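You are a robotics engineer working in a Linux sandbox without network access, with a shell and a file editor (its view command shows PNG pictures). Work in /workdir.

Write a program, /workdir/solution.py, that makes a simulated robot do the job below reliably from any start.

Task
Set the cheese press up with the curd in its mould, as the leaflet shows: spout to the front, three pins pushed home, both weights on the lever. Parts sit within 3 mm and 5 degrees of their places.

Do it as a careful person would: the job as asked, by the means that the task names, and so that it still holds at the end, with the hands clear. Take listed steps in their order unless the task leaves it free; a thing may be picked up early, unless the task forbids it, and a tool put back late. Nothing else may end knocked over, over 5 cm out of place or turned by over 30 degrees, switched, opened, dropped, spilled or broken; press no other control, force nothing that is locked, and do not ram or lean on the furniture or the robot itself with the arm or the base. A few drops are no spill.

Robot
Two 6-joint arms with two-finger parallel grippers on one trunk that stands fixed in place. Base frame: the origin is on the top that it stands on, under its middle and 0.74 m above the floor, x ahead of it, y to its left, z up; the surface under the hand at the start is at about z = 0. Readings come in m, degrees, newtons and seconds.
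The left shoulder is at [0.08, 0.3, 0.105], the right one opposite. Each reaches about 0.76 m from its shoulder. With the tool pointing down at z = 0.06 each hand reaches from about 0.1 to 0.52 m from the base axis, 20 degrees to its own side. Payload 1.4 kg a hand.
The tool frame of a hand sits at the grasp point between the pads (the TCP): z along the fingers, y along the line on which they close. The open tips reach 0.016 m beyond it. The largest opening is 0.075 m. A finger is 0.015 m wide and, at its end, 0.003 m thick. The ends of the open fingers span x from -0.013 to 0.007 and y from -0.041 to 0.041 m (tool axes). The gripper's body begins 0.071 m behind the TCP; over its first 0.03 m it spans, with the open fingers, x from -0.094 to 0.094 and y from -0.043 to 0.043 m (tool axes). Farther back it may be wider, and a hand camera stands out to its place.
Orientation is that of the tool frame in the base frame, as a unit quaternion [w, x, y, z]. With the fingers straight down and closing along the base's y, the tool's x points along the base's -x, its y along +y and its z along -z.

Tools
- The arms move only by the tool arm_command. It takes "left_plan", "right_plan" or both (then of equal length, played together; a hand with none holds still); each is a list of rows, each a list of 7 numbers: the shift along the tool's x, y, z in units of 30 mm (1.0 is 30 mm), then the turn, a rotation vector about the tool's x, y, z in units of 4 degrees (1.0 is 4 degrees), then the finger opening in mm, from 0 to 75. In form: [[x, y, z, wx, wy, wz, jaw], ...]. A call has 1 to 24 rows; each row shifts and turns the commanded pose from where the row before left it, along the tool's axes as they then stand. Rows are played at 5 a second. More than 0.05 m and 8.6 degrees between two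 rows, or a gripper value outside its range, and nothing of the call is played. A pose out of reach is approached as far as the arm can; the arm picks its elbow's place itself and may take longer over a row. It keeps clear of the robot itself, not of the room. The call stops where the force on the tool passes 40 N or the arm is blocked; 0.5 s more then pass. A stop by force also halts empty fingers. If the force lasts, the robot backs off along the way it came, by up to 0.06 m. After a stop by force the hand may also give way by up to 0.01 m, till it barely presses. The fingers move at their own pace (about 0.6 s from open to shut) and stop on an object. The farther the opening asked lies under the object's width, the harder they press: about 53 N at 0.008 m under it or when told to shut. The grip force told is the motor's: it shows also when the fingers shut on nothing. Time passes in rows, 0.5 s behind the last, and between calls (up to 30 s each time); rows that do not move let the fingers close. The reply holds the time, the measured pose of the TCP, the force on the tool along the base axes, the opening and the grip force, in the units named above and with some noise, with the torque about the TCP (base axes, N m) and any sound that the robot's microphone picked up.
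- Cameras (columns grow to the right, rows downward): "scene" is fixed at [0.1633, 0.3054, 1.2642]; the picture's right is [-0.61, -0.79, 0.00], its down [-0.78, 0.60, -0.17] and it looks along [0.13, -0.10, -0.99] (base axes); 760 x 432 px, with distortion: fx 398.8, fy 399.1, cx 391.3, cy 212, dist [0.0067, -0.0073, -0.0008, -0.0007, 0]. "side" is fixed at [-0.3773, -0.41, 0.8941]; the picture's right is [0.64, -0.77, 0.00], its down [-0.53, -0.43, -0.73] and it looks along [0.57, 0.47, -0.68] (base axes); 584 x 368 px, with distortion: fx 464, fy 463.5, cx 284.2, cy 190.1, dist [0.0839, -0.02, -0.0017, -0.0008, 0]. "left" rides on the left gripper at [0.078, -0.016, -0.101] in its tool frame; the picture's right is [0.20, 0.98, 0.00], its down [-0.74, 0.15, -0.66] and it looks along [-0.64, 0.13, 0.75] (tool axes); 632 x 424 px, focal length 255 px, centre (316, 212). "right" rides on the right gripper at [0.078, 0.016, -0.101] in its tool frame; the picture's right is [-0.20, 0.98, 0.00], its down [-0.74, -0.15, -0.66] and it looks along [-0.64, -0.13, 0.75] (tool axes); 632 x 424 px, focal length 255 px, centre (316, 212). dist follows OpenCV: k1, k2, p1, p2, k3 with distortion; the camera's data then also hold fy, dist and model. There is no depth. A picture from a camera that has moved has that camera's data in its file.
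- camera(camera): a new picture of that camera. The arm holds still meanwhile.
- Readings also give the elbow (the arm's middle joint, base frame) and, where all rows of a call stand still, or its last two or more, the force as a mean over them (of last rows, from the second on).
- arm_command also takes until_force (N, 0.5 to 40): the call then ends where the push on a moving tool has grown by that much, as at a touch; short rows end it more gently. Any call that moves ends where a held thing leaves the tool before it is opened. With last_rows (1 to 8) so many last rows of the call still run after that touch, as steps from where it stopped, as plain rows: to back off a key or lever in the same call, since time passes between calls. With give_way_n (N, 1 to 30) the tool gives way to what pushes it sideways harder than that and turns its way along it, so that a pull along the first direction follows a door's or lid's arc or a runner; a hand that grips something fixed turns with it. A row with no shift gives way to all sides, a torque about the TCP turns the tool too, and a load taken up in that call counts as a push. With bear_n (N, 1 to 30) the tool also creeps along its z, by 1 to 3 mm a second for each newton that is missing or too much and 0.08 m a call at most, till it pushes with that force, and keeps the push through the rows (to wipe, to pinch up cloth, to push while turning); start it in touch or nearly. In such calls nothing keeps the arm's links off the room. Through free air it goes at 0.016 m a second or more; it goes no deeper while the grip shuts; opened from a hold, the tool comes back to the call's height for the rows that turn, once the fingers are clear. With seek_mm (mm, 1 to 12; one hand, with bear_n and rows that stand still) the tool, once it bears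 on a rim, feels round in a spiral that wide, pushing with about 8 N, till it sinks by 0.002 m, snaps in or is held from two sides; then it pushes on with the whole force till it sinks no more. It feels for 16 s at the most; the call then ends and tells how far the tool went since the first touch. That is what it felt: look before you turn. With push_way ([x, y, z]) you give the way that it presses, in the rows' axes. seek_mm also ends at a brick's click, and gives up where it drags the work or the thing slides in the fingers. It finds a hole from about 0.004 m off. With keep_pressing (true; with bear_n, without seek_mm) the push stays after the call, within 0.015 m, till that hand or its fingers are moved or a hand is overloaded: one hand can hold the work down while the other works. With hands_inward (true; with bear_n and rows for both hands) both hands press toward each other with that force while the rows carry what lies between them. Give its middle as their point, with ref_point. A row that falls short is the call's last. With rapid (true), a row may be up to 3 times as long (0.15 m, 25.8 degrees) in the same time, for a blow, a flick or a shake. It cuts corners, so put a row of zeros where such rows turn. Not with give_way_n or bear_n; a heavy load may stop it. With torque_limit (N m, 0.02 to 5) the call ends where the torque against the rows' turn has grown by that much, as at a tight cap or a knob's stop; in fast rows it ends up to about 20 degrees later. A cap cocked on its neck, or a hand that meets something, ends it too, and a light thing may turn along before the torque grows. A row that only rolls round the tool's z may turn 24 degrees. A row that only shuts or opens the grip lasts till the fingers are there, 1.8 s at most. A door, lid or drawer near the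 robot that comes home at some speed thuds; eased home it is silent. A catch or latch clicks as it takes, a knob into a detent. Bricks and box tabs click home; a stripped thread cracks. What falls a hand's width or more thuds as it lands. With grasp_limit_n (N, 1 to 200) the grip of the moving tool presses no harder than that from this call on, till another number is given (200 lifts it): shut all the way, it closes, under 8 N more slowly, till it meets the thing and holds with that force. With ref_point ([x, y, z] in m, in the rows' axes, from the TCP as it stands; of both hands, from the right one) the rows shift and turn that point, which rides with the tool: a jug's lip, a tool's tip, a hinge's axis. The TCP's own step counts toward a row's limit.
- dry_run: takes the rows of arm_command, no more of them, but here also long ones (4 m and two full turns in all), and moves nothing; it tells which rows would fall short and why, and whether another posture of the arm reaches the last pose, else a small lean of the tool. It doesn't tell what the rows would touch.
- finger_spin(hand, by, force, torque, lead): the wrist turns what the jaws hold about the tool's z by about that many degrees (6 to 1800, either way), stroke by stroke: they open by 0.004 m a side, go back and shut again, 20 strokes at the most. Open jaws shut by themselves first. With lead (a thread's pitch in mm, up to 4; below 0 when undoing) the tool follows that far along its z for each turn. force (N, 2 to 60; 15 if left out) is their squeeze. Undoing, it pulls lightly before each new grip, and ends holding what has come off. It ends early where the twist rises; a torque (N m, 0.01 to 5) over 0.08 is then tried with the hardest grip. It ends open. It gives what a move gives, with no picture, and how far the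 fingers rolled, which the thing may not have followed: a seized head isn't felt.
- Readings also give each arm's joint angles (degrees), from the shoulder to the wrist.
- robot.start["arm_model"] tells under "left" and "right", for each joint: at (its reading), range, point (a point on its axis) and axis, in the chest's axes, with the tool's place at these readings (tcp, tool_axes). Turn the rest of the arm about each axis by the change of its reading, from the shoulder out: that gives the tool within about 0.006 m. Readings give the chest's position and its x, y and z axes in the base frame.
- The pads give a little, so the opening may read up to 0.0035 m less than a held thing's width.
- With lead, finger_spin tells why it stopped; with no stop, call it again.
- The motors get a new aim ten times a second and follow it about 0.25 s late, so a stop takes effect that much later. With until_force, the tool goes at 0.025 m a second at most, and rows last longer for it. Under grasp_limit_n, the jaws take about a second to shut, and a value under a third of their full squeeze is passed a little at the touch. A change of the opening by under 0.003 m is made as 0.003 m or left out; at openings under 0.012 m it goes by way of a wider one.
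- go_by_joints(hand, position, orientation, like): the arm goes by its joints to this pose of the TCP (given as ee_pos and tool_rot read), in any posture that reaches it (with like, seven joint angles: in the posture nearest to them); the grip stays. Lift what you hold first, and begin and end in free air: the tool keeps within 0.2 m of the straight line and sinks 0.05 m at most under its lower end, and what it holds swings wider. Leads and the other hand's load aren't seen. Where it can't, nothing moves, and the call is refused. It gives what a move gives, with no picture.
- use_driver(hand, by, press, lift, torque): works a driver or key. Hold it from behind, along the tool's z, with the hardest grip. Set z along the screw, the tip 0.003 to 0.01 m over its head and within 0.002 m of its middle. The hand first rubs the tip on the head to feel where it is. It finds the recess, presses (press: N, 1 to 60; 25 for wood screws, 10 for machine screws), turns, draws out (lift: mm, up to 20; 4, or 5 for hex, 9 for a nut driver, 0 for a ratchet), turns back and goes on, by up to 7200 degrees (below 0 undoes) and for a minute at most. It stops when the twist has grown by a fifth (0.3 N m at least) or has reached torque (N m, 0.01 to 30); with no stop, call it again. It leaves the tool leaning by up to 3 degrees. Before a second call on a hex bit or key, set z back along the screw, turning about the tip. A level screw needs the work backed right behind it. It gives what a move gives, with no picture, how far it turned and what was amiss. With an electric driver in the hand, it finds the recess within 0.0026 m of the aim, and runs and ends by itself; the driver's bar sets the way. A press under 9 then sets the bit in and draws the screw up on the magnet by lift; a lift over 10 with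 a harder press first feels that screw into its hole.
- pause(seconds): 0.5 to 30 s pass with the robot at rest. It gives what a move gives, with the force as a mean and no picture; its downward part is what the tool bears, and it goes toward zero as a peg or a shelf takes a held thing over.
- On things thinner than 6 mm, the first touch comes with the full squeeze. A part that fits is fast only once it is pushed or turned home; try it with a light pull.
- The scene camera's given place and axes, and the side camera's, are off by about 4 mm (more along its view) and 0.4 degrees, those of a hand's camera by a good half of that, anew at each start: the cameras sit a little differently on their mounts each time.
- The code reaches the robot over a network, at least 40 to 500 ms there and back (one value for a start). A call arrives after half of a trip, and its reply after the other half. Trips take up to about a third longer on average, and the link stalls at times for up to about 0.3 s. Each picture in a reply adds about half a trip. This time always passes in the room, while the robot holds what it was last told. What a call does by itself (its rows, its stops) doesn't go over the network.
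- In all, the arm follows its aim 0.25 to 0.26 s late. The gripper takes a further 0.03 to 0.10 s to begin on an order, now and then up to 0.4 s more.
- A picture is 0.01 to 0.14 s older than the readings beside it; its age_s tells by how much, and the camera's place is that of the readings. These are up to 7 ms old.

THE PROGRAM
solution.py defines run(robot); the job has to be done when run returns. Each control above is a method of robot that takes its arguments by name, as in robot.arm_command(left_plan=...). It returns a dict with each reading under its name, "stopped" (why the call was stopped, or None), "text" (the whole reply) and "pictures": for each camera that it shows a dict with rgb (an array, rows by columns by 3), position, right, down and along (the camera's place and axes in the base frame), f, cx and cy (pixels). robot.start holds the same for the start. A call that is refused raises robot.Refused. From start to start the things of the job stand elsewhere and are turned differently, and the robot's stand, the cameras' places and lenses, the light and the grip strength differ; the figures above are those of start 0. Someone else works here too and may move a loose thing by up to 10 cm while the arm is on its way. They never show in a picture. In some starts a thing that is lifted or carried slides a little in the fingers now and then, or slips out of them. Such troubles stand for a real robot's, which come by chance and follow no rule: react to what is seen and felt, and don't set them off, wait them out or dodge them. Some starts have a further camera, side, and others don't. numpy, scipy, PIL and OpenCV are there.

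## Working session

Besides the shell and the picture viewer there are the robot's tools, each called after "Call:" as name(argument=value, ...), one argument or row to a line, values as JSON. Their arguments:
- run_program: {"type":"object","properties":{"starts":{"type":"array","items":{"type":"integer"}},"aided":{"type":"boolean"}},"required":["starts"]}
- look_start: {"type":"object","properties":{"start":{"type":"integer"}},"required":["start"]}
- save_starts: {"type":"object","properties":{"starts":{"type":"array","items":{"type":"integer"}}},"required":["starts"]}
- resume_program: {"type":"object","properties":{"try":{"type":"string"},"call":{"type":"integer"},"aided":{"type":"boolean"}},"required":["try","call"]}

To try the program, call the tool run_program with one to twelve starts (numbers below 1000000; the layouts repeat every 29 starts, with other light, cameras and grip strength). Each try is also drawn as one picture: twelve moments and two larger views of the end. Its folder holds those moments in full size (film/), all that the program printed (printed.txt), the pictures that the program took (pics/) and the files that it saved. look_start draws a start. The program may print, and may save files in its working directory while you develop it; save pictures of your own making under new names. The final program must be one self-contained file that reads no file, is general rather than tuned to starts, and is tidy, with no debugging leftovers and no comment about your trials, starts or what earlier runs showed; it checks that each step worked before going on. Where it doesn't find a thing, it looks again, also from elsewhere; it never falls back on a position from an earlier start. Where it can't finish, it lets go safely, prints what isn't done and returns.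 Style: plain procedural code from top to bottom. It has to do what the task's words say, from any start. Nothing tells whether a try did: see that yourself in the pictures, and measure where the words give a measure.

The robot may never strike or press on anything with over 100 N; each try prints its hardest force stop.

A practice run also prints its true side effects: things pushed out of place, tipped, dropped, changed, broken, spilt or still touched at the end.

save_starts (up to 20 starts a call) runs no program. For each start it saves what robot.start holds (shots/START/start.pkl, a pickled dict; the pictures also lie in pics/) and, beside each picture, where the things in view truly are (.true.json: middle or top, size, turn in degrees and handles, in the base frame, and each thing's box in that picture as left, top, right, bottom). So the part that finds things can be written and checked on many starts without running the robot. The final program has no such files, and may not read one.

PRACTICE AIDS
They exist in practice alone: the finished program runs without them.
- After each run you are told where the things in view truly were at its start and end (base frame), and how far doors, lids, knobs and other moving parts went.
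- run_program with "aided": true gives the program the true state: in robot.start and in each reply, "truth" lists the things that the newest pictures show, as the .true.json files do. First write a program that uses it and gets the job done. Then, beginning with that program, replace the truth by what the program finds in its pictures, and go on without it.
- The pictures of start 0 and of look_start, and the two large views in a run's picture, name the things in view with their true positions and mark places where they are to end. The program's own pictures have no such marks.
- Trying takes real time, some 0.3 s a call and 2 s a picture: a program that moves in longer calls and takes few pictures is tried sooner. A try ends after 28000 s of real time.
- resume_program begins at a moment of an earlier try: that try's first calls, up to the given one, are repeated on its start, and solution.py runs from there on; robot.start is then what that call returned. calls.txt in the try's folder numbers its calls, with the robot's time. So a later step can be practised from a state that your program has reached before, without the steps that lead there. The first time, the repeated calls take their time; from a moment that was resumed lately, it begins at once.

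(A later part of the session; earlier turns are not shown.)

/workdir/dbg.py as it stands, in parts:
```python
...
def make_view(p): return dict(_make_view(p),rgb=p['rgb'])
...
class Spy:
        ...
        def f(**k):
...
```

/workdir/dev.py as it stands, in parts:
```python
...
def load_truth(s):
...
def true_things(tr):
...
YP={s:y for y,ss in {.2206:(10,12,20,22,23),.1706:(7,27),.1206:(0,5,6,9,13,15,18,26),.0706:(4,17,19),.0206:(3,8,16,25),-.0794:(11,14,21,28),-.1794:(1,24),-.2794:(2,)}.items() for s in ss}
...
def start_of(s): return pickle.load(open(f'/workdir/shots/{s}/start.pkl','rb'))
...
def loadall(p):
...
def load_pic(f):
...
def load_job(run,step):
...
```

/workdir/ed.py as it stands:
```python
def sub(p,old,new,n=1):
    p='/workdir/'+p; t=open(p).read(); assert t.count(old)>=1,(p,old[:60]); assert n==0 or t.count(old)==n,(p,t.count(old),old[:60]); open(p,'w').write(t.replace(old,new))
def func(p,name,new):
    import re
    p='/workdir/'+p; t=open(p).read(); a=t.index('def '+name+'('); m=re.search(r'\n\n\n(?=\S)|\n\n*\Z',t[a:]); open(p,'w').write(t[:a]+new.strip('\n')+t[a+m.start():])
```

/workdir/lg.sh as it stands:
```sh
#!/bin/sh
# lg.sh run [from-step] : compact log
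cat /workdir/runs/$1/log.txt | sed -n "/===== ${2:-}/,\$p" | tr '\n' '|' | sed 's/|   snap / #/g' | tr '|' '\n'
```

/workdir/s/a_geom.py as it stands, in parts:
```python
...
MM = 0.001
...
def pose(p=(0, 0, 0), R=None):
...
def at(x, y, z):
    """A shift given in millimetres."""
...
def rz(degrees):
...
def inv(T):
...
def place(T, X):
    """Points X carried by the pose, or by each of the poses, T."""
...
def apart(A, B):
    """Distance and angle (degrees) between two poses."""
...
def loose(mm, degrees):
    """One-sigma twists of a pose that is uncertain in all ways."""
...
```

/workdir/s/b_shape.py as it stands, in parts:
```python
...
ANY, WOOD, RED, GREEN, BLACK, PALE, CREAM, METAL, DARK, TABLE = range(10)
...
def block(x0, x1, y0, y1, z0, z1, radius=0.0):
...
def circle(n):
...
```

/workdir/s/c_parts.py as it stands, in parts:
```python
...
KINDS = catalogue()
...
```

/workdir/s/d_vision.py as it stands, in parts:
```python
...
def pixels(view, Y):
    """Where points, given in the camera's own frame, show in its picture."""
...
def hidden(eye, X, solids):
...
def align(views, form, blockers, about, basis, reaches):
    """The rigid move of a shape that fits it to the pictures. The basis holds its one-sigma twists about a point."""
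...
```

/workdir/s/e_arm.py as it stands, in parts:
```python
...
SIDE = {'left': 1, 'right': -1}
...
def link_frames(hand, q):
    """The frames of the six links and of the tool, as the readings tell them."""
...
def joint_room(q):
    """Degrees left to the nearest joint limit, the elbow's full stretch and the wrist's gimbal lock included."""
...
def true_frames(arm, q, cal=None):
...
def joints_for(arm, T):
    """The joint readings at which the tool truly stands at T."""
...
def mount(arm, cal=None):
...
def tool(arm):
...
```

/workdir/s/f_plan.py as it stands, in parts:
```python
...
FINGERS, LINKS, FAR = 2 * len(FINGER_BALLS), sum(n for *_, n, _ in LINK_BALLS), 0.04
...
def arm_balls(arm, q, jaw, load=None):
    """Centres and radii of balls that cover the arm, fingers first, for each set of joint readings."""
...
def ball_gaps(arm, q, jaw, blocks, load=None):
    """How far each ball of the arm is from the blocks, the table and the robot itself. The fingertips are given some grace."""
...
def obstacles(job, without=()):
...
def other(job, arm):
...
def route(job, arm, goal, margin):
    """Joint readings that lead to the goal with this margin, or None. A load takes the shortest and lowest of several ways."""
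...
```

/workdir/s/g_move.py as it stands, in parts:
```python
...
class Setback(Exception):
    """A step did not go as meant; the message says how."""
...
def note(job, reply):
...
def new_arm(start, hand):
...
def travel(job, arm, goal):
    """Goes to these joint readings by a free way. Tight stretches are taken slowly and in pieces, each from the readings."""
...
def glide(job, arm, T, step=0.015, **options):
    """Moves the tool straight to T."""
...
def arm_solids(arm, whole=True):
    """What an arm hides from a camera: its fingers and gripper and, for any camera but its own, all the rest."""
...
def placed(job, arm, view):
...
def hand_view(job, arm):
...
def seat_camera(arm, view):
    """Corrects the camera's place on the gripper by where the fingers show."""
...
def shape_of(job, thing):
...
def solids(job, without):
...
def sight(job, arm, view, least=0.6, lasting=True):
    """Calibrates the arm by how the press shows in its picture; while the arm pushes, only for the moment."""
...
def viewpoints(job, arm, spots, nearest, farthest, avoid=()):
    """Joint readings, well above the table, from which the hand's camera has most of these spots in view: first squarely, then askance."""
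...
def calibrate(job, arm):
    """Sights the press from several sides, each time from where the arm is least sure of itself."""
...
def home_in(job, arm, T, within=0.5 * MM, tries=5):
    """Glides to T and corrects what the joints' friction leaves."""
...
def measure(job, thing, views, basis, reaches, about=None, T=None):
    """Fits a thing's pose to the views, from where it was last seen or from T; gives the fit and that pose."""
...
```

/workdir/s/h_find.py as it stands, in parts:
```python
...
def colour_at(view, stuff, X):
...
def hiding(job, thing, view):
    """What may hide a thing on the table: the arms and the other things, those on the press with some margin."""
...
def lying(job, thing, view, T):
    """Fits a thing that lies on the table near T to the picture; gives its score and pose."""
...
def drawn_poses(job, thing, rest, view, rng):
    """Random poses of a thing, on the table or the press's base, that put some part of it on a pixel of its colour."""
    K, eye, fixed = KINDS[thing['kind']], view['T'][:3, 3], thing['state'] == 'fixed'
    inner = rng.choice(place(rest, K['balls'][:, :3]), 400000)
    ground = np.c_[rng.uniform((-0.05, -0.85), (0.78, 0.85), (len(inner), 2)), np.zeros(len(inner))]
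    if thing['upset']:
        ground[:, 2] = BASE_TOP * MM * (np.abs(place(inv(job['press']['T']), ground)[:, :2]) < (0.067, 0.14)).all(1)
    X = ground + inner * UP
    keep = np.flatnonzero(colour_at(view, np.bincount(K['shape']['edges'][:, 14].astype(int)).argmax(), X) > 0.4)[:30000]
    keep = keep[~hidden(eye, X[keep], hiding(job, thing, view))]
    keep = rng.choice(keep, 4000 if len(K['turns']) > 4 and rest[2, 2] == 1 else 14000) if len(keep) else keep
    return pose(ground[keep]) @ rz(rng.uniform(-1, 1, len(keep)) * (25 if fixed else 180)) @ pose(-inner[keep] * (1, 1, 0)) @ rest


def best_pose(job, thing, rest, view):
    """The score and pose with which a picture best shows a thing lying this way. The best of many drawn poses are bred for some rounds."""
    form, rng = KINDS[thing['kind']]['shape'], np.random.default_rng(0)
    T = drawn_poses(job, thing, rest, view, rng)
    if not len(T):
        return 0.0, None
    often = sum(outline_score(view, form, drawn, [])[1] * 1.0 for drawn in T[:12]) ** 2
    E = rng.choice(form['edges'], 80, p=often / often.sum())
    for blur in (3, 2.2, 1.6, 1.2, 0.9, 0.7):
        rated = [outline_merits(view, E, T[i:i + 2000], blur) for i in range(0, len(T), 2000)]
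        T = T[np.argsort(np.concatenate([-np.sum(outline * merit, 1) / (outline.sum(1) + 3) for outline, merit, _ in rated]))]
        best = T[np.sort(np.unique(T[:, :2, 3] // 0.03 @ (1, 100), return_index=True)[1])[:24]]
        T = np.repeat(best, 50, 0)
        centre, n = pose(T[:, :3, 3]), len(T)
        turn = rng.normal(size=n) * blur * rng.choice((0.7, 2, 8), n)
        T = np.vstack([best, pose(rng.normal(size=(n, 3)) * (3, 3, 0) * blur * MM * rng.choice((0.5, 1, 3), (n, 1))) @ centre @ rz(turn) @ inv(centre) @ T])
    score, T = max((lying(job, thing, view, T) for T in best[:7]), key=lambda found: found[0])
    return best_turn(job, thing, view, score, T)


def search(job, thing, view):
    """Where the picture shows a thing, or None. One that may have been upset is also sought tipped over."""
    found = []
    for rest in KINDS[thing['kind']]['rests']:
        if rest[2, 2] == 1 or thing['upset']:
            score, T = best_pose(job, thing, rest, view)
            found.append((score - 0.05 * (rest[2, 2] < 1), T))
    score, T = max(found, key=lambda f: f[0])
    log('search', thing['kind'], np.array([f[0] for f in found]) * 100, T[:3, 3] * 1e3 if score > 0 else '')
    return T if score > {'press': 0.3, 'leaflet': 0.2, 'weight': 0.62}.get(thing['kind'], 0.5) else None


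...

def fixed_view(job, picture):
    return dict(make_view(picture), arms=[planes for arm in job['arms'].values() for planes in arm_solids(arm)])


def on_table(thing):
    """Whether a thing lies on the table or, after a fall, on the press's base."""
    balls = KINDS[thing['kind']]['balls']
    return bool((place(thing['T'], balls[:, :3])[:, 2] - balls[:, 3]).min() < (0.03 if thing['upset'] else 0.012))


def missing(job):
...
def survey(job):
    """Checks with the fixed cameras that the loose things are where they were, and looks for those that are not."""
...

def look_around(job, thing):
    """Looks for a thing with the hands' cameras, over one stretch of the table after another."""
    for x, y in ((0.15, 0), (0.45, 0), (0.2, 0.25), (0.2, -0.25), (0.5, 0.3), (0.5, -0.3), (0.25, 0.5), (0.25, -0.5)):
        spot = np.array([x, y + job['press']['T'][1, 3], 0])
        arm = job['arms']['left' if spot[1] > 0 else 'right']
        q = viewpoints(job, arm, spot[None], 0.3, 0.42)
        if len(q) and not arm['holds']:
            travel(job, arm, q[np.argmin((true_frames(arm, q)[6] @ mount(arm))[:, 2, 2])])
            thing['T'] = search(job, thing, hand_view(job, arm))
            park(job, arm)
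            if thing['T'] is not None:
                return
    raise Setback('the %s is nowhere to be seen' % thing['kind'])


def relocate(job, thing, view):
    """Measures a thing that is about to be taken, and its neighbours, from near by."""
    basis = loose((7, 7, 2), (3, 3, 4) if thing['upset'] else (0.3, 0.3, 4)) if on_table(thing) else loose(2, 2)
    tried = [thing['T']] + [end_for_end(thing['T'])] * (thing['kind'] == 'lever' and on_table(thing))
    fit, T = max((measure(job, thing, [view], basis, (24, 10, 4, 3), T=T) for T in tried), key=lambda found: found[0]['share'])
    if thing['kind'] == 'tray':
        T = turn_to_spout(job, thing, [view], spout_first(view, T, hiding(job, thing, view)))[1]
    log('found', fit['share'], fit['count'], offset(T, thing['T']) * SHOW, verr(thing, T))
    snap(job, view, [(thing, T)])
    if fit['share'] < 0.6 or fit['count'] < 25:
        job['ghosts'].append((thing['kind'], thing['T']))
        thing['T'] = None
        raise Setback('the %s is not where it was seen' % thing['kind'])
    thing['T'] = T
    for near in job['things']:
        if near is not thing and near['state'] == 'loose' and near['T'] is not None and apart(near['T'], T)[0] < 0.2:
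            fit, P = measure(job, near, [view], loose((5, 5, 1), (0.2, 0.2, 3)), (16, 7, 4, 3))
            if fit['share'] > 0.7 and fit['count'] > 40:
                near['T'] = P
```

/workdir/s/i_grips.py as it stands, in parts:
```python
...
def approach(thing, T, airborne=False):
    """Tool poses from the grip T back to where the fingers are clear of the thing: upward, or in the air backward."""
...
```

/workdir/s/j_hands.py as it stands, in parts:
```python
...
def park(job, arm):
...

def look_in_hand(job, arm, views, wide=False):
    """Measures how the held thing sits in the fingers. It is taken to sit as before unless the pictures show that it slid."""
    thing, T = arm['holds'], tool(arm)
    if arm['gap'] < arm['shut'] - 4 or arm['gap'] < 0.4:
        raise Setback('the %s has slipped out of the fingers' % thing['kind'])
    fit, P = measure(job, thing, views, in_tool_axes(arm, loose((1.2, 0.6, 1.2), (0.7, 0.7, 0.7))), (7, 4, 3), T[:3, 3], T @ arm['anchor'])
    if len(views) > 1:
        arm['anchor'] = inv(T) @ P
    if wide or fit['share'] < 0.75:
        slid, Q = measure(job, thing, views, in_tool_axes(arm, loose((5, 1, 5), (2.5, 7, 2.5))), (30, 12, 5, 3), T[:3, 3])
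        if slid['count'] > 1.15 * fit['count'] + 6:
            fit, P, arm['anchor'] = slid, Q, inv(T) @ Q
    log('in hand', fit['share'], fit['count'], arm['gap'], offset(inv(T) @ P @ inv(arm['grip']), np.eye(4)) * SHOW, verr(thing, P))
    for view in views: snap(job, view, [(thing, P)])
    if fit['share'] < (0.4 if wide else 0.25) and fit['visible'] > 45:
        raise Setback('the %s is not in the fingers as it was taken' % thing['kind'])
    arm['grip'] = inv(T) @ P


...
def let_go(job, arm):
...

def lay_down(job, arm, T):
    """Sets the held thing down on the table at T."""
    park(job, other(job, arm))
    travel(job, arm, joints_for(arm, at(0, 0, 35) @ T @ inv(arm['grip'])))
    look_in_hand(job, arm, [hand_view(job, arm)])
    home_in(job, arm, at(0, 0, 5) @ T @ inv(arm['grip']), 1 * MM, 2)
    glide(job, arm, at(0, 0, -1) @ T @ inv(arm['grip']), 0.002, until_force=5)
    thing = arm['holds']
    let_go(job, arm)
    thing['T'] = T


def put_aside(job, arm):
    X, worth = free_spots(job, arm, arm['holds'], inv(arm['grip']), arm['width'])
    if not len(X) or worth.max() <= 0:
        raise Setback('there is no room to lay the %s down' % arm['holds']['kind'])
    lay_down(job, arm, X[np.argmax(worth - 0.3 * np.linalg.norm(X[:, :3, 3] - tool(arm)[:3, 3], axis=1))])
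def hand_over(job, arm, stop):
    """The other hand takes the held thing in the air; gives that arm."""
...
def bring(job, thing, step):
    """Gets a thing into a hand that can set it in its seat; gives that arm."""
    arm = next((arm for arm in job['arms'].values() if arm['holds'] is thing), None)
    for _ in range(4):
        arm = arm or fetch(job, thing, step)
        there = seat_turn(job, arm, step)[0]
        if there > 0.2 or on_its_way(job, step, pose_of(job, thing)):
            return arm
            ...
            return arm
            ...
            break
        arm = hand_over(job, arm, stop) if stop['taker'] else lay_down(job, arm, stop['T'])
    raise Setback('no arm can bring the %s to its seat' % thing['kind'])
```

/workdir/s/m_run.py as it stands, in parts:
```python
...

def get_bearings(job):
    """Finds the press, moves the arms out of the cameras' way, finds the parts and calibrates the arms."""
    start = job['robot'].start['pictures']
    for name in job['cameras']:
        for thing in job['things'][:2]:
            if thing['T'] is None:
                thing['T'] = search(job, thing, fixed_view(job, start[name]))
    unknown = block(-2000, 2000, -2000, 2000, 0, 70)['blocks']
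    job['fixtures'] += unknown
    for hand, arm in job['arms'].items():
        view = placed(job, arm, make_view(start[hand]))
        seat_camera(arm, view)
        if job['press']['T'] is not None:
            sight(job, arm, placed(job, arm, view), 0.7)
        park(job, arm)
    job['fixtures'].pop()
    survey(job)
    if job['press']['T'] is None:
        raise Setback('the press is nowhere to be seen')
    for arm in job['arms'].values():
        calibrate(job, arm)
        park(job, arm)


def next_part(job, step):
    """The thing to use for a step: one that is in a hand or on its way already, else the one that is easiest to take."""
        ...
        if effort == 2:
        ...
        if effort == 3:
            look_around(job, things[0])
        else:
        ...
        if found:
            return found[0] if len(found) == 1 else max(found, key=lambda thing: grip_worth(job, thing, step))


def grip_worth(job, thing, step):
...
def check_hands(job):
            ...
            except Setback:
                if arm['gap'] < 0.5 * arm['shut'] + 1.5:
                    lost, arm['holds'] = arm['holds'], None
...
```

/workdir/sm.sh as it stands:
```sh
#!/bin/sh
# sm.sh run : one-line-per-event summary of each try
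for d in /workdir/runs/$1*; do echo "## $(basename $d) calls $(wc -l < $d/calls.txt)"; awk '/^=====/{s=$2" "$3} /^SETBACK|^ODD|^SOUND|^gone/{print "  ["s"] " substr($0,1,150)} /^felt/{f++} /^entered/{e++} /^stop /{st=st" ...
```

View /workdir/v/a.png

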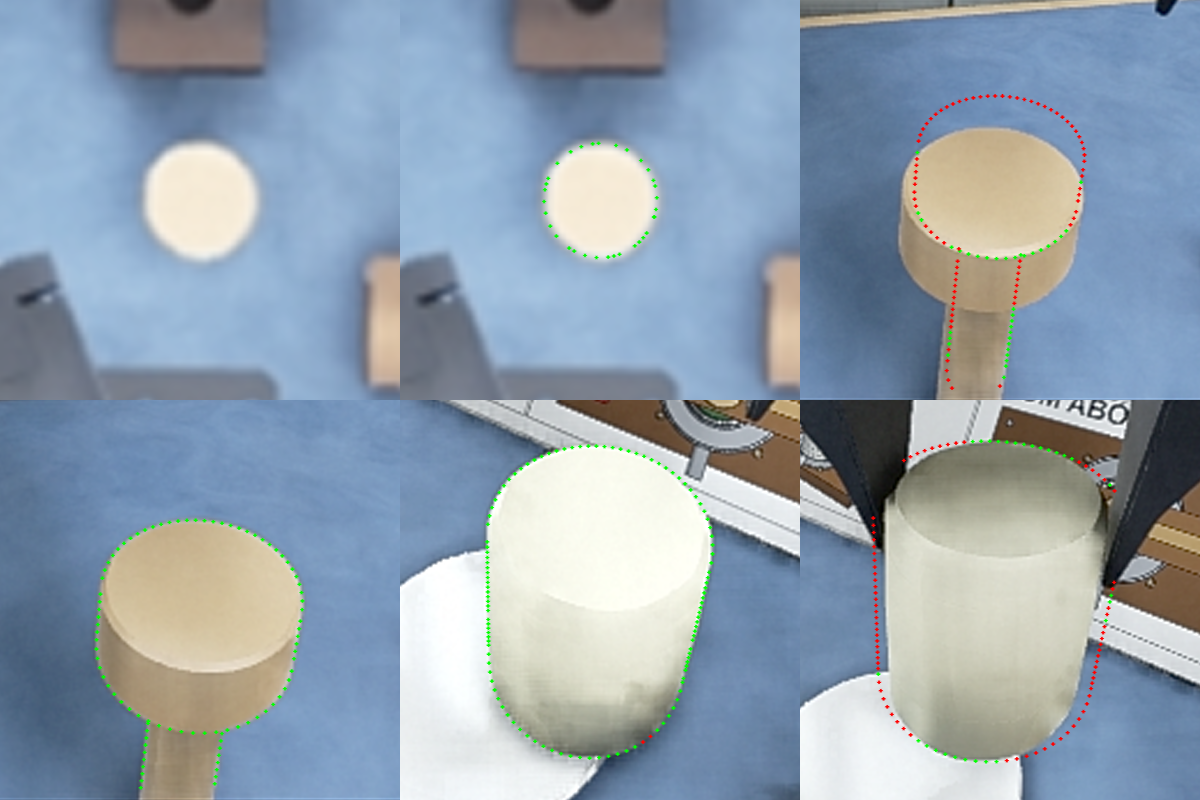

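```bash
cd /workdir; export OMP_NUM_THREADS=1; grep -n camera runs/033_start20/calls.txt | sed -n '/^17[0-9]\|^18[0-9]/p' | tr '\n' ';'; ls runs/033_start20/pics | sed -n '/^2[01]/p' | grep png | tr '\n' ' '; grep "^found" runs/033_start17/log.txt | cut -c1-100 | head -5;  head -3 runs/033_start17/log.txt; grep -h "^shut 5[0-9]\.\|^shut 4[6-9]" runs/03[013]*/log.txt | grep " [2-6]\.[0-9]0 " | cut -c1-17 | tr '\n' ';'; python3 - <<'E'
import cv2,glob,numpy as np
fs=[f for f in sorted(glob.glob('/workdir/runs/033_start20/pics/2*_left.png'))][:9]; print([f[-12:] for f in fs])
ims=[cv2.imread(f)[::-1,::-1][40:340,120:480] for f in fs[1:9]]
cv2.imwrite('/workdir/v/a.png',np.vstack([np.hstack(ims[:4]),np.hstack(ims[4:8])]))
E
```

```text
170:170 405.3 s camera;173:173 410.3 s camera;178:178 419.1 s camera;181:181 435.3 s camera;183:183 438.5 s camera;184:184 439.1 s camera;186:186 442.2 s camera;204_left.png 207_left.png 212_left.png 216_left.png 218_left.png 219_left.png found 0.88 265 [1.7 -1.6 0.6 -0.3 -0.2 -2.0] E[-8.8 7.4 0.7 y-0.5]
found 0.87 279 [0.2 -0.2 -1.5 -0.2 0.6 -0.4] E[-10.4 7.4 -1.2 y-0.6]
found 0.99 203 [0.6 -0.3 1.6 0.2 -0.3 0.0] E[-11.0 7.4 1.6]
found 0.97 114 [-1.6 -0.6 -0.2 0.0 -0.1 0.0] E[-11.8 7.8 1.2]
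found 0.90 130 [-0.3 0.7 -0.3 0.2 -0.1 -0.0] E[-11.5 9.3 -0.3]
search press [87.5] [346.7 77.1 0.1]
search leaflet [54.0] [595.6 472.1 0.1]
sight left 0.95 93 60.34 [8.4 -6.5 -1.3 0.5 -4.1 -1.0]
shut 50.80 4.50 [;shut 51.30 3.50 [;shut 50.20 4.00 [;shut 50.50 3.40 [;shut 51.20 4.20 [;shut 48.40 5.60 [;shut 50.80 4.20 [;shut 50.70 4.10 [;shut 50.20 4.60 [;shut 51.40 3.80 [;shut 50.40 3.50 [;shut 50.50 4.20 [;['204_left.png', '207_left.png', '212_left.png', '216_left.png', '218_left.png', '219_left.png', '221_left.png', '226_left.png', '229_left.png']
```

View /workdir/v/a.png

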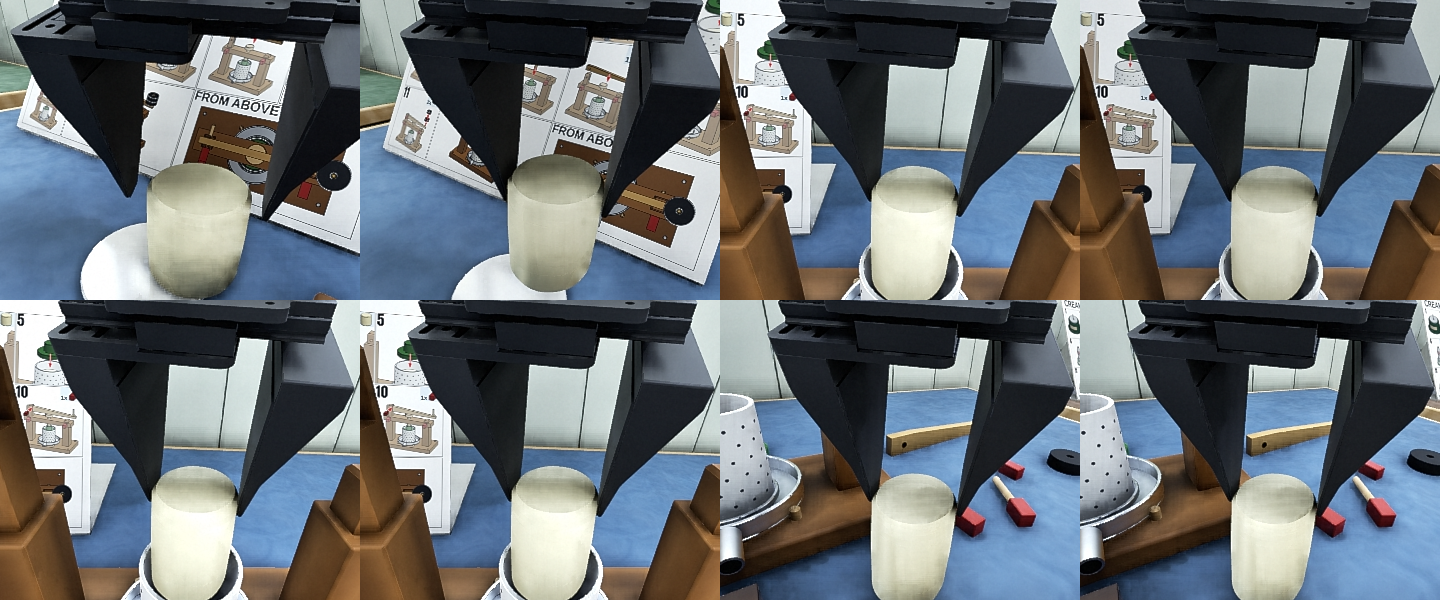

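```bash
cd /workdir; export OMP_NUM_THREADS=1; cat > /tmp/a.py <<'E'
exec(open('dev.py').read())
for s in (2,31): print([(t['name'],t['centre']) for t in load_truth(s) if 'follower' in t['name']])
job=load_job('033_start2','follower'); th=[t for t in job['things'] if t['kind']=='follower'][0]; print(th['T'][:3,3],job['press']['T'][:3,3])
K=KINDS['follower']
for h,arm in job['arms'].items():
    print(h,arm['cal'][:9])
    G=K['turns'][:,None]@K['grips']; q=joints_for(arm,approach(th,th['T']@G)); room=joint_room(q).min(-1); ok=room>0
    d=ball_gaps(arm,q[ok],42,obstacles(job,[th])); m=d.min((1,2)); 
    for i in np.argsort(-m)[:4]: j=np.unravel_index(d[i].argmin(),d[i].shape); print('  ',q[ok][i,j[0]].round(),round(m[i]*1e3,1),j[0],j[1]-FINGERS,arm_balls(arm,q[ok][i,j[0]],42)[0][j[1]])
print([(t['kind'],t['T'][:3,3].round(3)) for t in job['things'] if t['T'] is not None and apart(t['T'],th['T'])[0]<0.25])
E
python3 /tmp/a.py; ./sm.sh 033_start2 | head -3; ./lg.sh 033_start2 curd | grep "^seated\|^sunk" | cut -c1-120
```

```text
[('green follower', [0.047, -0.116, 0.017])]
[('green follower', [0.047, -0.116, 0.017])]
[ 0.05 -0.11 -0.  ] [ 0.36 -0.28 -0.  ]
left [-0.14  0.09 -0.17  1.96 -0.75 -2.49 12.53  3.33 -4.37]
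   [92. 33. 80. 57. 97. 44.] -3.0 0 -47 [ 0.06 -0.09  0.07]
   [93. 33. 80. 54. 89.  0.] -3.3 0 -13 [ 0.02 -0.1   0.07]
   [ 94.  29.  86.  51. 100.  44.] -4.2 0 -47 [ 0.06 -0.08  0.07]
   [84. 42. 69. 71. 81. 65.] -4.3 0 -51 [ 0.06 -0.09  0.06]
right [ 0.1  -0.28 -0.85  0.07  1.07 -1.24  3.85  5.04 -3.01]
   [ 72. -26. 148.  56.  79. 110.] 0.4 0 -51 [ 0.07 -0.09  0.06]
   [ 96. -17. 138.  49.  85. -17.] -0.2 0 -15 [ 0.06 -0.09  0.06]
   [ 97. -12. 135.  52.  87. -16.] -0.3 0 -15 [ 0.06 -0.08  0.06]
   [ 95. -17. 138.  48.  88.  -3.] -0.5 0 -49 [ 0.02 -0.1   0.06]
[('follower', array([ 0.05, -0.11, -0.  ])), ('plunger', array([ 0.04, -0.09,  0.  ])), ('plunger stand', array([ 0.24, -0.26, -0.  ]))]
## 033_start2 calls 256
      9   [follower ] SETBACK no grip on the follower
      1   entered 5 felt  stops: 
sunk -0.004584199 0.11039533 0.1856661
sunk -0.008573159 0.06955442 nan
seated curd [83.9 76.3 79.2 56.8] 0.30 0.09 E[0.4 2.5 1.2] #74 #75
seated mould [95.5] 6.00 2.60 E[1.2 1.9 -0.1] #78 #79
seated mould [104.8] 5.97 2.81 E[1.0 1.8 -0.1] #81
seated mould [95.0] 1.24 0.07 E[2.1 2.4 0.4] #116 #117
```

```bash
cd /workdir; export OMP_NUM_THREADS=1; cat > t12.py <<'E'
# finder test for one kind, everything else at its true place: found score / score at truth / best false score
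exec(open('dev.py').read())
LAST=[]
def log(*a): LAST.append(a)
kind_=sys.argv[1]; out=[]
for s in range(int(sys.argv[2]),int(sys.argv[3])):
  st=start_of(s)
  for cam in ('scene','side'):
    if cam not in st['pictures']: continue
    things=[dict(t,upset=False) for t in true_things(load_truth(s))]+[{'kind':'press','T':pose((.358,YP[s%29],0)),'state':'fixed','upset':False}]
    job={'ghosts':[],'parts':{},'arms':{h:new_arm(st,h) for h in SIDE},'things':things,'press':things[-1]}; note(job,st)
    c=[t for t in things if t['kind']==kind_]
    if not c: continue
    for t in things:
        if t['kind']=='leaflet': t['T']=t['T']@rz(0)
    v=fixed_view(job,st['pictures'][cam]); th=c[0]; T0=th['T']; th['T']=None
    at_truth=lying(job,th,v,T0)[0]; t0=time.time(); sc,T=best_pose(job,th,KINDS[kind_]['rests'][0],v)
    ok=T is not None and apart(T,T0)[0]<0.025
    out.append((s,cam,at_truth,sc,ok,time.time()-t0))
print('true finds',np.percentile([o[3] for o in out if o[4]],[0,5,25,50]),sum(o[4] for o in out),'of',len(out),'t',np.mean([o[5] for o in out]))
print('missed',[(o[0],o[1],round(o[2],2),round(o[3],2)) for o in out if not o[4] and o[2]>0.5]); print('false',sorted([round(float(o[3]),2) for o in out if not o[4]])[::-1][:12])
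E
(python3 t12.py plunger 0 24 &  python3 t12.py plunger 24 49; wait) 2>&1 | sed 's/np.float64//g'
```

```text
true finds [0.68 0.71 0.79 0.84] 28 of 48 t 1.1722084085146587
missed [(0, 'scene', (0.83), (0.16)), (5, 'side', (0.6), (0.64)), (14, 'scene', (0.63), (0.51)), (17, 'scene', (0.95), (0.43)), (21, 'scene', (0.72), (0.59)), (21, 'side', (0.9), (0.23)), (23, 'side', (0.86), (0.22))]
false [0.77, 0.64, 0.63, 0.59, 0.59, 0.58, 0.58, 0.54, 0.52, 0.51, 0.51, 0.51]
true finds [0.65 0.75 0.81 0.85] 33 of 50 t 1.223013663291931
missed [(24, 'scene', (0.84), (0.64)), (34, 'scene', (0.7), (0.6)), (34, 'side', (0.57), (0.6)), (43, 'scene', (0.7), (0.55)), (46, 'scene', (0.91), (0.14)), (48, 'scene', (0.62), (0.21))]
false [0.64, 0.6, 0.6, 0.55, 0.53, 0.5, 0.5, 0.36, 0.34, 0.31, 0.27, 0.27]
```

```bash
cd /workdir; export OMP_NUM_THREADS=1; cp s/h_find.py /tmp/h_find.old; cat > /tmp/e.py <<'E'
from ed import *
sub('s/h_find.py',"""    keep = np.flatnonzero(colour_at(view, np.bincount(K['shape']['edges'][:, 14].astype(int)).argmax(), X) > 0.4)[:30000]
    keep = keep[~hidden(eye, X[keep], hiding(job, thing, view))]
    keep = rng.choice(keep, 4000 if len(K['turns']) > 4 and rest[2, 2] == 1 else 14000) if len(keep) else keep
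""","""    like = colour_at(view, np.bincount(K['shape']['edges'][:, 14].astype(int)).argmax(), X)
    keep = np.flatnonzero(like > 0.4)[:30000]
    keep = keep[~hidden(eye, X[keep], hiding(job, thing, view))]
    chance = like[keep] ** 2 * (0.1 + np.mean([colour_at(view, TABLE, X[keep] + 0.035 * way) for way in circle(8)], 0))
    keep = rng.choice(keep, 14000, p=chance / chance.sum()) if len(keep) else keep
""")
sub('s/h_find.py',"""    E = rng.choice(form['edges'], 80, p=often / often.sum())
""","""    if thing['kind'] == 'plunger' and rest[2, 2] == 1:
        often *= form['edges'][:, 2] > 0.058
    E = rng.choice(form['edges'], 80, p=often / often.sum())
""")
E
PYTHONPATH=. python3 /tmp/e.py; (python3 t12.py plunger 0 24 &  python3 t12.py plunger 24 49; wait) 2>&1 | sed 's/np.float64//g'
```

```text
true finds [0.63 0.69 0.81 0.84] 29 of 48 t 1.7010552485783894
missed [(2, 'scene', (0.7), (0.52)), (5, 'side', (0.6), (0.56)), (10, 'side', (0.78), (0.55)), (19, 'side', (0.83), (0.52)), (21, 'side', (0.9), (0.67)), (22, 'side', (0.92), (0.26))]
false [0.67, 0.66, 0.66, 0.64, 0.59, 0.59, 0.57, 0.56, 0.55, 0.52, 0.52, 0.51]
true finds [0.62 0.69 0.8  0.85] 35 of 50 t 1.693206515312195
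missed [(24, 'side', (0.85), (0.32)), (34, 'scene', (0.7), (0.53)), (34, 'side', (0.57), (0.6)), (39, 'side', (0.77), (0.59))]
false [0.65, 0.61, 0.6, 0.59, 0.58, 0.58, 0.57, 0.54, 0.53, 0.51, 0.46, 0.32]
```

```bash
cd /workdir; export OMP_NUM_THREADS=1; cat > /tmp/e.py <<'E'
from ed import *
sub('s/h_find.py',"if thing['kind'] == 'plunger' and rest[2, 2] == 1:","if thing['kind'] == 'plunger' and rest[2, 2] == 1 and view['T'][2, 2] < -0.9:")
E
PYTHONPATH=. python3 /tmp/e.py; cat >> t12.py <<'E'
print([(o[0],o[1][:2],round(float(o[3]),2),o[6]) for o in out if not o[4] and o[3]>0.56])
E
sed -i 's/ok,time.time()-t0))/ok,time.time()-t0,None if T is None else tuple((T[:2,3]*1e3).astype(int).tolist())))/' t12.py; (python3 t12.py plunger 0 24 &  python3 t12.py plunger 24 49; wait) 2>&1 | sed 's/np.float64//g'
```

```text
true finds [0.63 0.71 0.8  0.84] 32 of 48 t 1.636775091290474
missed [(2, 'scene', (0.7), (0.52)), (5, 'side', (0.6), (0.59)), (23, 'side', (0.86), (0.22))]
false [0.68, 0.67, 0.66, 0.62, 0.6, 0.6, 0.59, 0.52, 0.5, 0.49, 0.44, 0.41]
[(5, 'si', 0.59, (94, 15)), (8, 'si', 0.62, (197, -209)), (9, 'si', 0.68, (144, 4)), (10, 'sc', 0.66, (398, 105)), (11, 'si', 0.6, (182, -306)), (13, 'si', 0.6, (187, -103)), (20, 'si', 0.67, (84, -31))]
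true finds [0.62 0.7  0.81 0.85] 36 of 50 t 1.5801296997070313
missed [(34, 'scene', (0.7), (0.53)), (34, 'side', (0.57), (0.53))]
false [0.79, 0.58, 0.54, 0.53, 0.53, 0.53, 0.46, 0.39, 0.33, 0.32, 0.31, 0.24]
[(36, 'si', 0.79, (461, 179)), (38, 'sc', 0.58, (231, 20))]
```

```bash
cd /workdir; export OMP_NUM_THREADS=1; cat > /tmp/e.py <<'E'
from ed import *
sub('s/h_find.py',"{'press': 0.3, 'leaflet': 0.2, 'weight': 0.62}","{'press': 0.3, 'leaflet': 0.2, 'weight': 0.62, 'plunger': 0.69 - 0.12 * thing['upset']}")
func('s/h_find.py','fixed_view','''
def fixed_view(job, picture):
    """A fixed camera's view, with its place corrected so that it agrees with the others on where the press is."""
    view, press = dict(make_view(picture), arms=[planes for arm in job['arms'].values() for planes in arm_solids(arm)]), job['press']
    if press['T'] is not None:
        fit = align([view], shape_of(job, press), solids(job, press), press['T'][:3, 3], loose((10, 10, 1), (0.05, 0.05, 0.2)), (10, 5, 3))
        if fit['share'] > 0.6 and fit['count'] > 40:
            view['T'] = inv(fit['move']) @ view['T']
    return view
''')
sub('s/h_find.py',"""    fit, T = max((measure(job, thing, [view], basis, (24, 10, 4, 3), T=T) for T in tried), key=lambda found: found[0]['share'])
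""","""    fit, T = max((measure(job, thing, [view], basis, (24, 10, 4, 3), T=T) for T in tried), key=lambda found: found[0]['share'])
    if fit['share'] < 0.8:
        around = [measure(job, thing, [view], basis, (24, 10, 4, 3), T=pose(0.013 * way) @ start) for way in circle(6) for start in tried]
        fit, T = max([(fit, T)] + around, key=lambda found: found[0]['share'] * (found[0]['count'] >= 25))
""")
sub('s/j_hands.py',"""    if arm['gap'] < arm['shut'] - 4 or arm['gap'] < 0.4:
""","""    if is_empty(arm):
""")
sub('s/j_hands.py',"""def look_in_hand(""","""def is_empty(arm):
    return arm['gap'] < max(0.5 * arm['shut'], 0.4)


def look_in_hand(""")
sub('s/j_hands.py',"if wide or fit['share'] < 0.75:","if wide or fit['share'] < 0.75 or arm['gap'] < arm['shut'] - 2:")
func('s/j_hands.py','lay_down','''
def lay_down(job, arm, T):
    """Sets the held thing down on the table at T. One that has got awry in the fingers is lowered by feel and has to be sought again."""
    thing = arm['holds']
    park(job, other(job, arm))
    travel(job, arm, joints_for(arm, at(0, 0, 35) @ T @ inv(arm['grip'])))
    try:
        look_in_hand(job, arm, [hand_view(job, arm)])
        home_in(job, arm, at(0, 0, 5) @ T @ inv(arm['grip']), 1 * MM, 2)
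        seen = T
    except Setback:
        seen = None
    glide(job, arm, at(0, 0, -1) @ T @ inv(arm['grip']), 0.002, until_force=5)
    let_go(job, arm)
    thing.update(T=seen, upset=thing['upset'] or seen is None)
''')
sub('s/j_hands.py',"""        arm = hand_over(job, arm, stop) if stop['taker'] else lay_down(job, arm, stop['T'])
""","""        arm = hand_over(job, arm, stop) if stop['taker'] else lay_down(job, arm, stop['T'])
        if thing['T'] is None:
            break
""")
sub('s/m_run.py',"if arm['gap'] < 0.5 * arm['shut'] + 1.5:","if is_empty(arm):")
func('s/m_run.py','get_bearings','''
def get_bearings(job):
    """Finds the press, moves the arms out of the cameras' way, finds the parts and calibrates the arms.
    Until all parts are found, the arms keep above the height that any of them has."""
    start = job['robot'].start['pictures']
    for name in job['cameras']:
        for thing in job['things'][:2]:
            if thing['T'] is None:
                thing['T'] = search(job, thing, fixed_view(job, start[name]))
    job['fixtures'] += block(-2000, 2000, -2000, 2000, 0, 70)['blocks']
    for hand, arm in job['arms'].items():
        view = placed(job, arm, make_view(start[hand]))
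        seat_camera(arm, view)
        if job['press']['T'] is not None:
            sight(job, arm, placed(job, arm, view), 0.7)
        park(job, arm)
    survey(job)
    if job['press']['T'] is None:
        raise Setback('the press is nowhere to be seen')
    for arm in job['arms'].values():
        calibrate(job, arm)
        park(job, arm)
    look_around(job, [thing for thing in missing(job) if thing['state'] == 'loose' and not thing['kind'].endswith('stand')])
    job['fixtures'].pop()
''')
func('s/h_find.py','look_around','''
def look_around(job, things):
    """Looks for things with the hands' cameras, over one stretch of the table after another, until all are found."""
    for x, y in ((0.15, 0), (0.45, 0), (0.2, 0.25), (0.2, -0.25), (0.5, 0.3), (0.5, -0.3), (0.25, 0.5), (0.25, -0.5)):
        spot, sought = np.array([x, y + job['press']['T'][1, 3], 0]), [thing for thing in things if thing['T'] is None]
        arm = job['arms']['left' if spot[1] > 0 else 'right']
        q = viewpoints(job, arm, spot[None], 0.3, 0.42) if sought and not arm['holds'] else []
        if len(q):
            travel(job, arm, q[np.argmin((true_frames(arm, q)[6] @ mount(arm))[:, 2, 2])])
            view = hand_view(job, arm)
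            for thing in sought:
                thing['T'] = search(job, thing, view)
            park(job, arm)
''')
sub('s/m_run.py',"look_around(job, things[0])","look_around(job, things[:1])")
sub('s/m_run.py',"""key=lambda thing: grip_worth(job, thing, step))
""","""key=lambda thing: grip_worth(job, thing, step))
    raise Setback('the %s is nowhere to be seen' % step['kind'])
""")
E
PYTHONPATH=. python3 /tmp/e.py; ./lg.sh 033_start17 beam | sed '/===== left pin/,$d' | grep "^grip\|^SETB\|^ODD\|^shut\|^near\|^stop\|^in hand\|^search beam" | cut -c1-230 | head -24;  ./lg.sh 033_start17 tray | sed '/===== mould/,$d' | grep "^seated\|^release" | cut -c1-120
```

```text
grip beam left 0.52 False 40.00 [0.0 82.9 20.8]
ODD call 345 left 35.40 0.57 [80.1 26.5 90.9 20.3 75.0 -19.4] left hand out of reach, approached as far as the arm can: row 2 (row 2: the arm would meet the robot's body; short by 0.003 m and 0.0 degrees) left joints allow a turn 
SETBACK the fingers were stopped on the way to the beam
grip beam right 0.71 True 0.00 [0.0 0.0 21.0]
near 0.97 310 [0.0 -0.3 0.3 0.0 -0.0 -0.1] E[-12.7 7.9 0.9 y-0.2]
shut 45.60 58.10 [0.4 -0.0 -0.4 -0.1 0.2 -0.2]
ODD call 361 right 2.09 0.36 [65.5 -2.4 120.1 61.5 86.9 -10.5] right joints allow a turn about the tool's z of: [140.0, -110.0] stopped in row 6 (right hand): the held thing left the tool; the commanded pose is now the measured on
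SETBACK the beam has slipped out of the fingers
search beam [80.0 67.9] [146.4 -97.1 -0.1]
grip beam right 0.75 True 0.00 [0.0 0.0 21.0]
near 0.96 296 [-0.0 0.3 -0.1 0.2 0.1 -0.0] E[-12.6 8.4 0.3 y0.3]
shut 45.60 58.00 [0.0 -0.6 -0.1 0.1 -0.1 -0.4]
in hand 0.91 107 45.60 [-0.5 -0.3 0.1 -0.7 -5.1 0.1] E[-12.5 6.5 1.1 y-0.7] #175
stop -1.00 0.75 False
ODD call 386 right 53.98 12.71 [46.1 -6.6 127.3 58.4 86.6 30.8] right joints allow a turn about the tool's z of: [90.0, -160.0]
in hand 0.95 131 45.60 [-0.8 0.1 -0.7 0.1 6.1 0.1] E[-16.0 6.2 0.9 y-0.1] #176
ODD call 388 right 46.62 11.82 [48.9 -10.5 135.8 55.5 84.4 36.6] right joints allow a turn about the tool's z of: [20.0, -30.0]
ODD call 389 right 39.68 12.54 [49.0 -9.4 135.7 55.5 84.9 36.2] right joints allow a turn about the tool's z of: [90.0, -30.0]
ODD call 390 right 44.23 16.11 [49.4 -9.1 135.8 54.5 84.7 37.1] right joints allow a turn about the tool's z of: [80.0, -170.0] stopped in row 5 (right hand): the force on the tool changed by as much as was asked; the commanded po
grip beam right 0.74 False 45.00 [-0.0 -22.8 20.3]
grip beam right 0.76 False 45.00 [-0.0 -22.8 20.3]
ODD call 400 right 14.03 1.22 [99.8 -30.1 150.0 57.9 132.3 88.2] right hand out of reach, approached as far as the arm can: row 4 (row 4: the arm would meet the robot's body; short by 0.004 m and 0.0 degrees) right joints allow a 
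SETBACK the fingers were stopped on the way to the beam
grip beam left 0.52 False 40.00 [0.0 82.9 20.8]
release -0.10 6.29
seated tray [101.4] 0.69 4.92 E[-11.0 7.6 -0.4 y-0.2] #16 #17
seated tray [99.9] 0.68 4.95 E[-10.8 7.5 0.1 y-0.2] #18
release -0.24 1.57
seated tray [98.3] 1.08 0.47 E[-11.9 6.8 -0.2 y0.3] #28 #29
```

```bash
cd /workdir; export OMP_NUM_THREADS=1; cat > /tmp/a.py <<'E'
exec(open('dev.py').read())
for k in loadall('runs/033_start17/k.pkl'):
    if 382<k[0]<395: print(k[0],k[3],k[4].round(),k[5].round(),(link_frames('right',k[5])[6][:3,3]*1e3).round(),k[6],k[7])
for call,job,hand,goal,p in loadall('runs/033_start17/route.pkl'):
    if 382<call<392: print(call,hand,None if p is None else p.round(), (tool(dict(job['arms'][hand],q=goal))@job['arms'][hand]['grip']).round(2))
E
python3 /tmp/a.py; python3 vs.py v/a.png 033_start17 500 2 175 176
```

```text
383 7 [ 63.   2. 114.  64.  86.  10.] [ 63.   2. 114.  64.  86.   9.] [149. -83.  77.] [-1.3, -0.7, -1.5] [0.0, 0.02, 0.03]
384 7 [ 54.  -2. 121.  64.  86.  25.] [ 54.  -2. 120.  61.  87.  26.] [ 165. -106.   67.] [2.2, 3.3, -0.8] [0.05, -0.01, -0.09]
385 6 [ 48.  -5. 125.  66.  85.  28.] [ 48.  -5. 125.  59.  86.  29.] [ 173. -126.   60.] [6.5, 6.1, 2.0] [-0.16, 0.22, -0.14]
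386 5 [ 46.  -7. 128.  70.  85.  29.] [ 46.  -7. 127.  58.  87.  31.] [ 173. -136.   55.] [9.6, 8.6, 1.9] [-0.11, 0.2, -0.25]
388 5 [ 49. -10. 136.  65.  86.  31.] [ 49. -11. 136.  55.  84.  37.] [ 138. -146.   36.] [4.4, 9.1, 6.0] [-0.14, -0.54, -0.51]
389 4 [ 49.  -9. 137.  62.  90.  27.] [ 49.  -9. 136.  56.  85.  36.] [ 139. -147.   33.] [-0.3, 11.4, 11.3] [-0.38, -0.43, -0.99]
390 17 [ 49.  -8. 138.  57.  93.  24.] [ 49.  -9. 136.  54.  85.  37.] [ 139. -143.   31.] [1.4, 2.5, -0.1] [0.02, 0.07, -0.14]
391 2 [ 49.  -9. 136.  54.  85.  37.] [ 49.  -9. 136.  55.  85.  37.] [ 138. -145.   31.] [1.0, -0.4, 0.6] [0.02, 0.0, -0.03]
392 2 [ 49.  -9. 136.  54.  85.  37.] [ 49.  -9. 136.  55.  85.  36.] [ 138. -146.   31.] [-0.2, 0.5, 0.1] [0.03, -0.01, 0.02]
393 7 [ 49. -12. 130.  63.  85.  37.] [ 49. -12. 129.  64.  85.  36.] [ 138. -146.   66.] [1.2, -0.1, -1.6] [0.03, -0.01, 0.03]
394 11 [ 89. -38. 144.  60. 128.  70.] [ 89. -39. 144.  61. 127.  69.] [ 130. -158.   73.] [1.7, 0.5, -0.1] [0.0, 0.06, 0.06]
```

```bash
cd /workdir; export OMP_NUM_THREADS=1; ls runs/033_start17/pics | grep png | sed -n '/^4[23]/p' | tr '\n' ' '; python3 - <<'E'
import cv2,glob,numpy as np
a=cv2.imread('/workdir/v/a.png'); fs=sorted(glob.glob('/workdir/runs/033_start17/pics/4[23]*_right.png')); print(fs)
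ims=[cv2.resize(cv2.imread(f)[::-1,::-1],(500,335)) for f in fs[2:6]]
cv2.imwrite('/workdir/v/a.png',np.vstack([np.hstack(ims[:2]),np.hstack(ims[2:])]))
E
```

```text
421_right.png 428_right.png 437_right.png 439_right.png ['/workdir/runs/033_start17/pics/421_right.png', '/workdir/runs/033_start17/pics/428_right.png', '/workdir/runs/033_start17/pics/437_right.png', '/workdir/runs/033_start17/pics/439_right.png']Traceback (most recent call last):
  File "<stdin>", line 4, in <module>
    return _nx.concatenate(arrs, 1, dtype=dtype, casting=casting)
           ~~~~~~~~~~~~~~~^^^^^^^^^^^^^^^^^^^^^^^^^^^^^^^^^^^^^^^
ValueError: need at least one array to concatenate
```

```bash
cd /workdir; export OMP_NUM_THREADS=1; python3 - <<'E'
import cv2,glob,numpy as np
ims=[cv2.resize(cv2.imread('/workdir/runs/033_start17/pics/%s.png'%f)[::-1,::-1],(600,400)) for f in ('428_right','437_right')]
cv2.imwrite('/workdir/v/a.png',np.hstack(ims))
E
cat > /tmp/a.py <<'E'
exec(open('dev.py').read())
R=[r for r in loadall('runs/033_start17/route.pkl') if 378<r[0]<392]
for call,job,hand,goal,p in R:
    arm=job['arms'][hand]; print(call,hand,None if p is None else p.round()[[0,-1]]); 
    if arm['holds']:
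        T=tool(dict(arm,q=goal))@arm['grip']; print((place(T,MM*np.array([(0,130,0),(0,-130,0)]))*1e3).round(),[(t['kind'],(t['T'][:2,3]*1e3).round()) for t in job['things'] if t['T'] is not None and apart(t['T'],T)[0]<0.25])
E
python3 /tmp/a.py
```

```text
381 right [[ 64.  -2. 120.  60.  88.  -8.]
 [ 46.  -6. 127.  63.  85.  30.]]
[[ 274. -108.   35.]
 [  24. -178.   35.]] [('beam', array([145., -97.])), ('weight', array([ 268., -295.])), ('pin', array([ 257., -176.])), ('pin', array([ 394., -103.])), ('pin', array([ 363., -183.])), ('plunger stand', array([222.,  93.]))]
```

View /workdir/v/a.png

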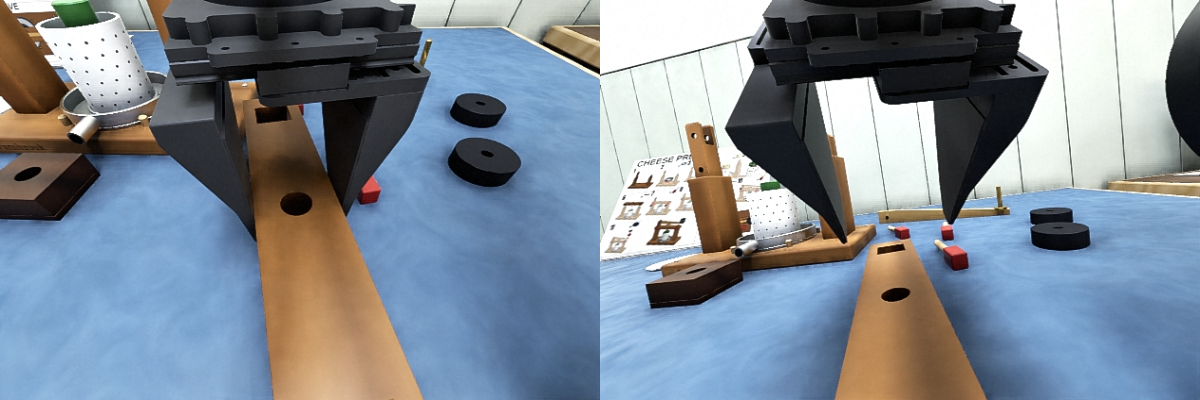

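```bash
cd /workdir; export OMP_NUM_THREADS=1; cat > /tmp/a.py <<'E'
exec(open('dev.py').read())
ims=[]
fs=sorted(glob.glob('runs/033_start17/pics/*_side.png')); print([f[-12:] for f in fs]); print(os.listdir('runs/033_start17/film'), open('runs/033_start17/calls.txt').read().split('\n')[385])
for f in ('runs/033_start17/pics/444_scene.png',fs[1],'runs/033_start17/pics/457_scene.png'):
    p=load_pic(f); v=make_view(p); c=pixels(v,place(inv(v['T']),np.array([[0.08,-0.17,0.03]])))[0]; s=4
    M=np.array([[s,0,220-c[0]*s],[0,s,220-c[1]*s]]); im=cv2.warpAffine(p['rgb'][...,::-1],M,(440,440),flags=cv2.INTER_CUBIC)
    for X in ((0.05,-0.17,0.05),(0.06,-0.3,0),(0.036,-0.186,0.035)):
        u=pixels(v,place(inv(v['T']),np.array([X])))[0]*s+M[:,2]; cv2.circle(im,tuple(u.astype(int)),3,(0,0,255),-1)
    ims.append(im)
cv2.imwrite('v/a.png',np.hstack(ims))
E
python3 /tmp/a.py
```

```text
['000_side.png', '006_side.png', '734_side.png', '738_side.png', '740_side.png']
['10_1578s.png', '08_1148s.png', '09_1303s.png', '03_258s.png', '00_0s.png', '02_141s.png', '06_827s.png', '07_976s.png', '05_651s.png', '04_461s.png', '11_1665s.png', '01_59s.png'] 386 685.8 s arm_command
```

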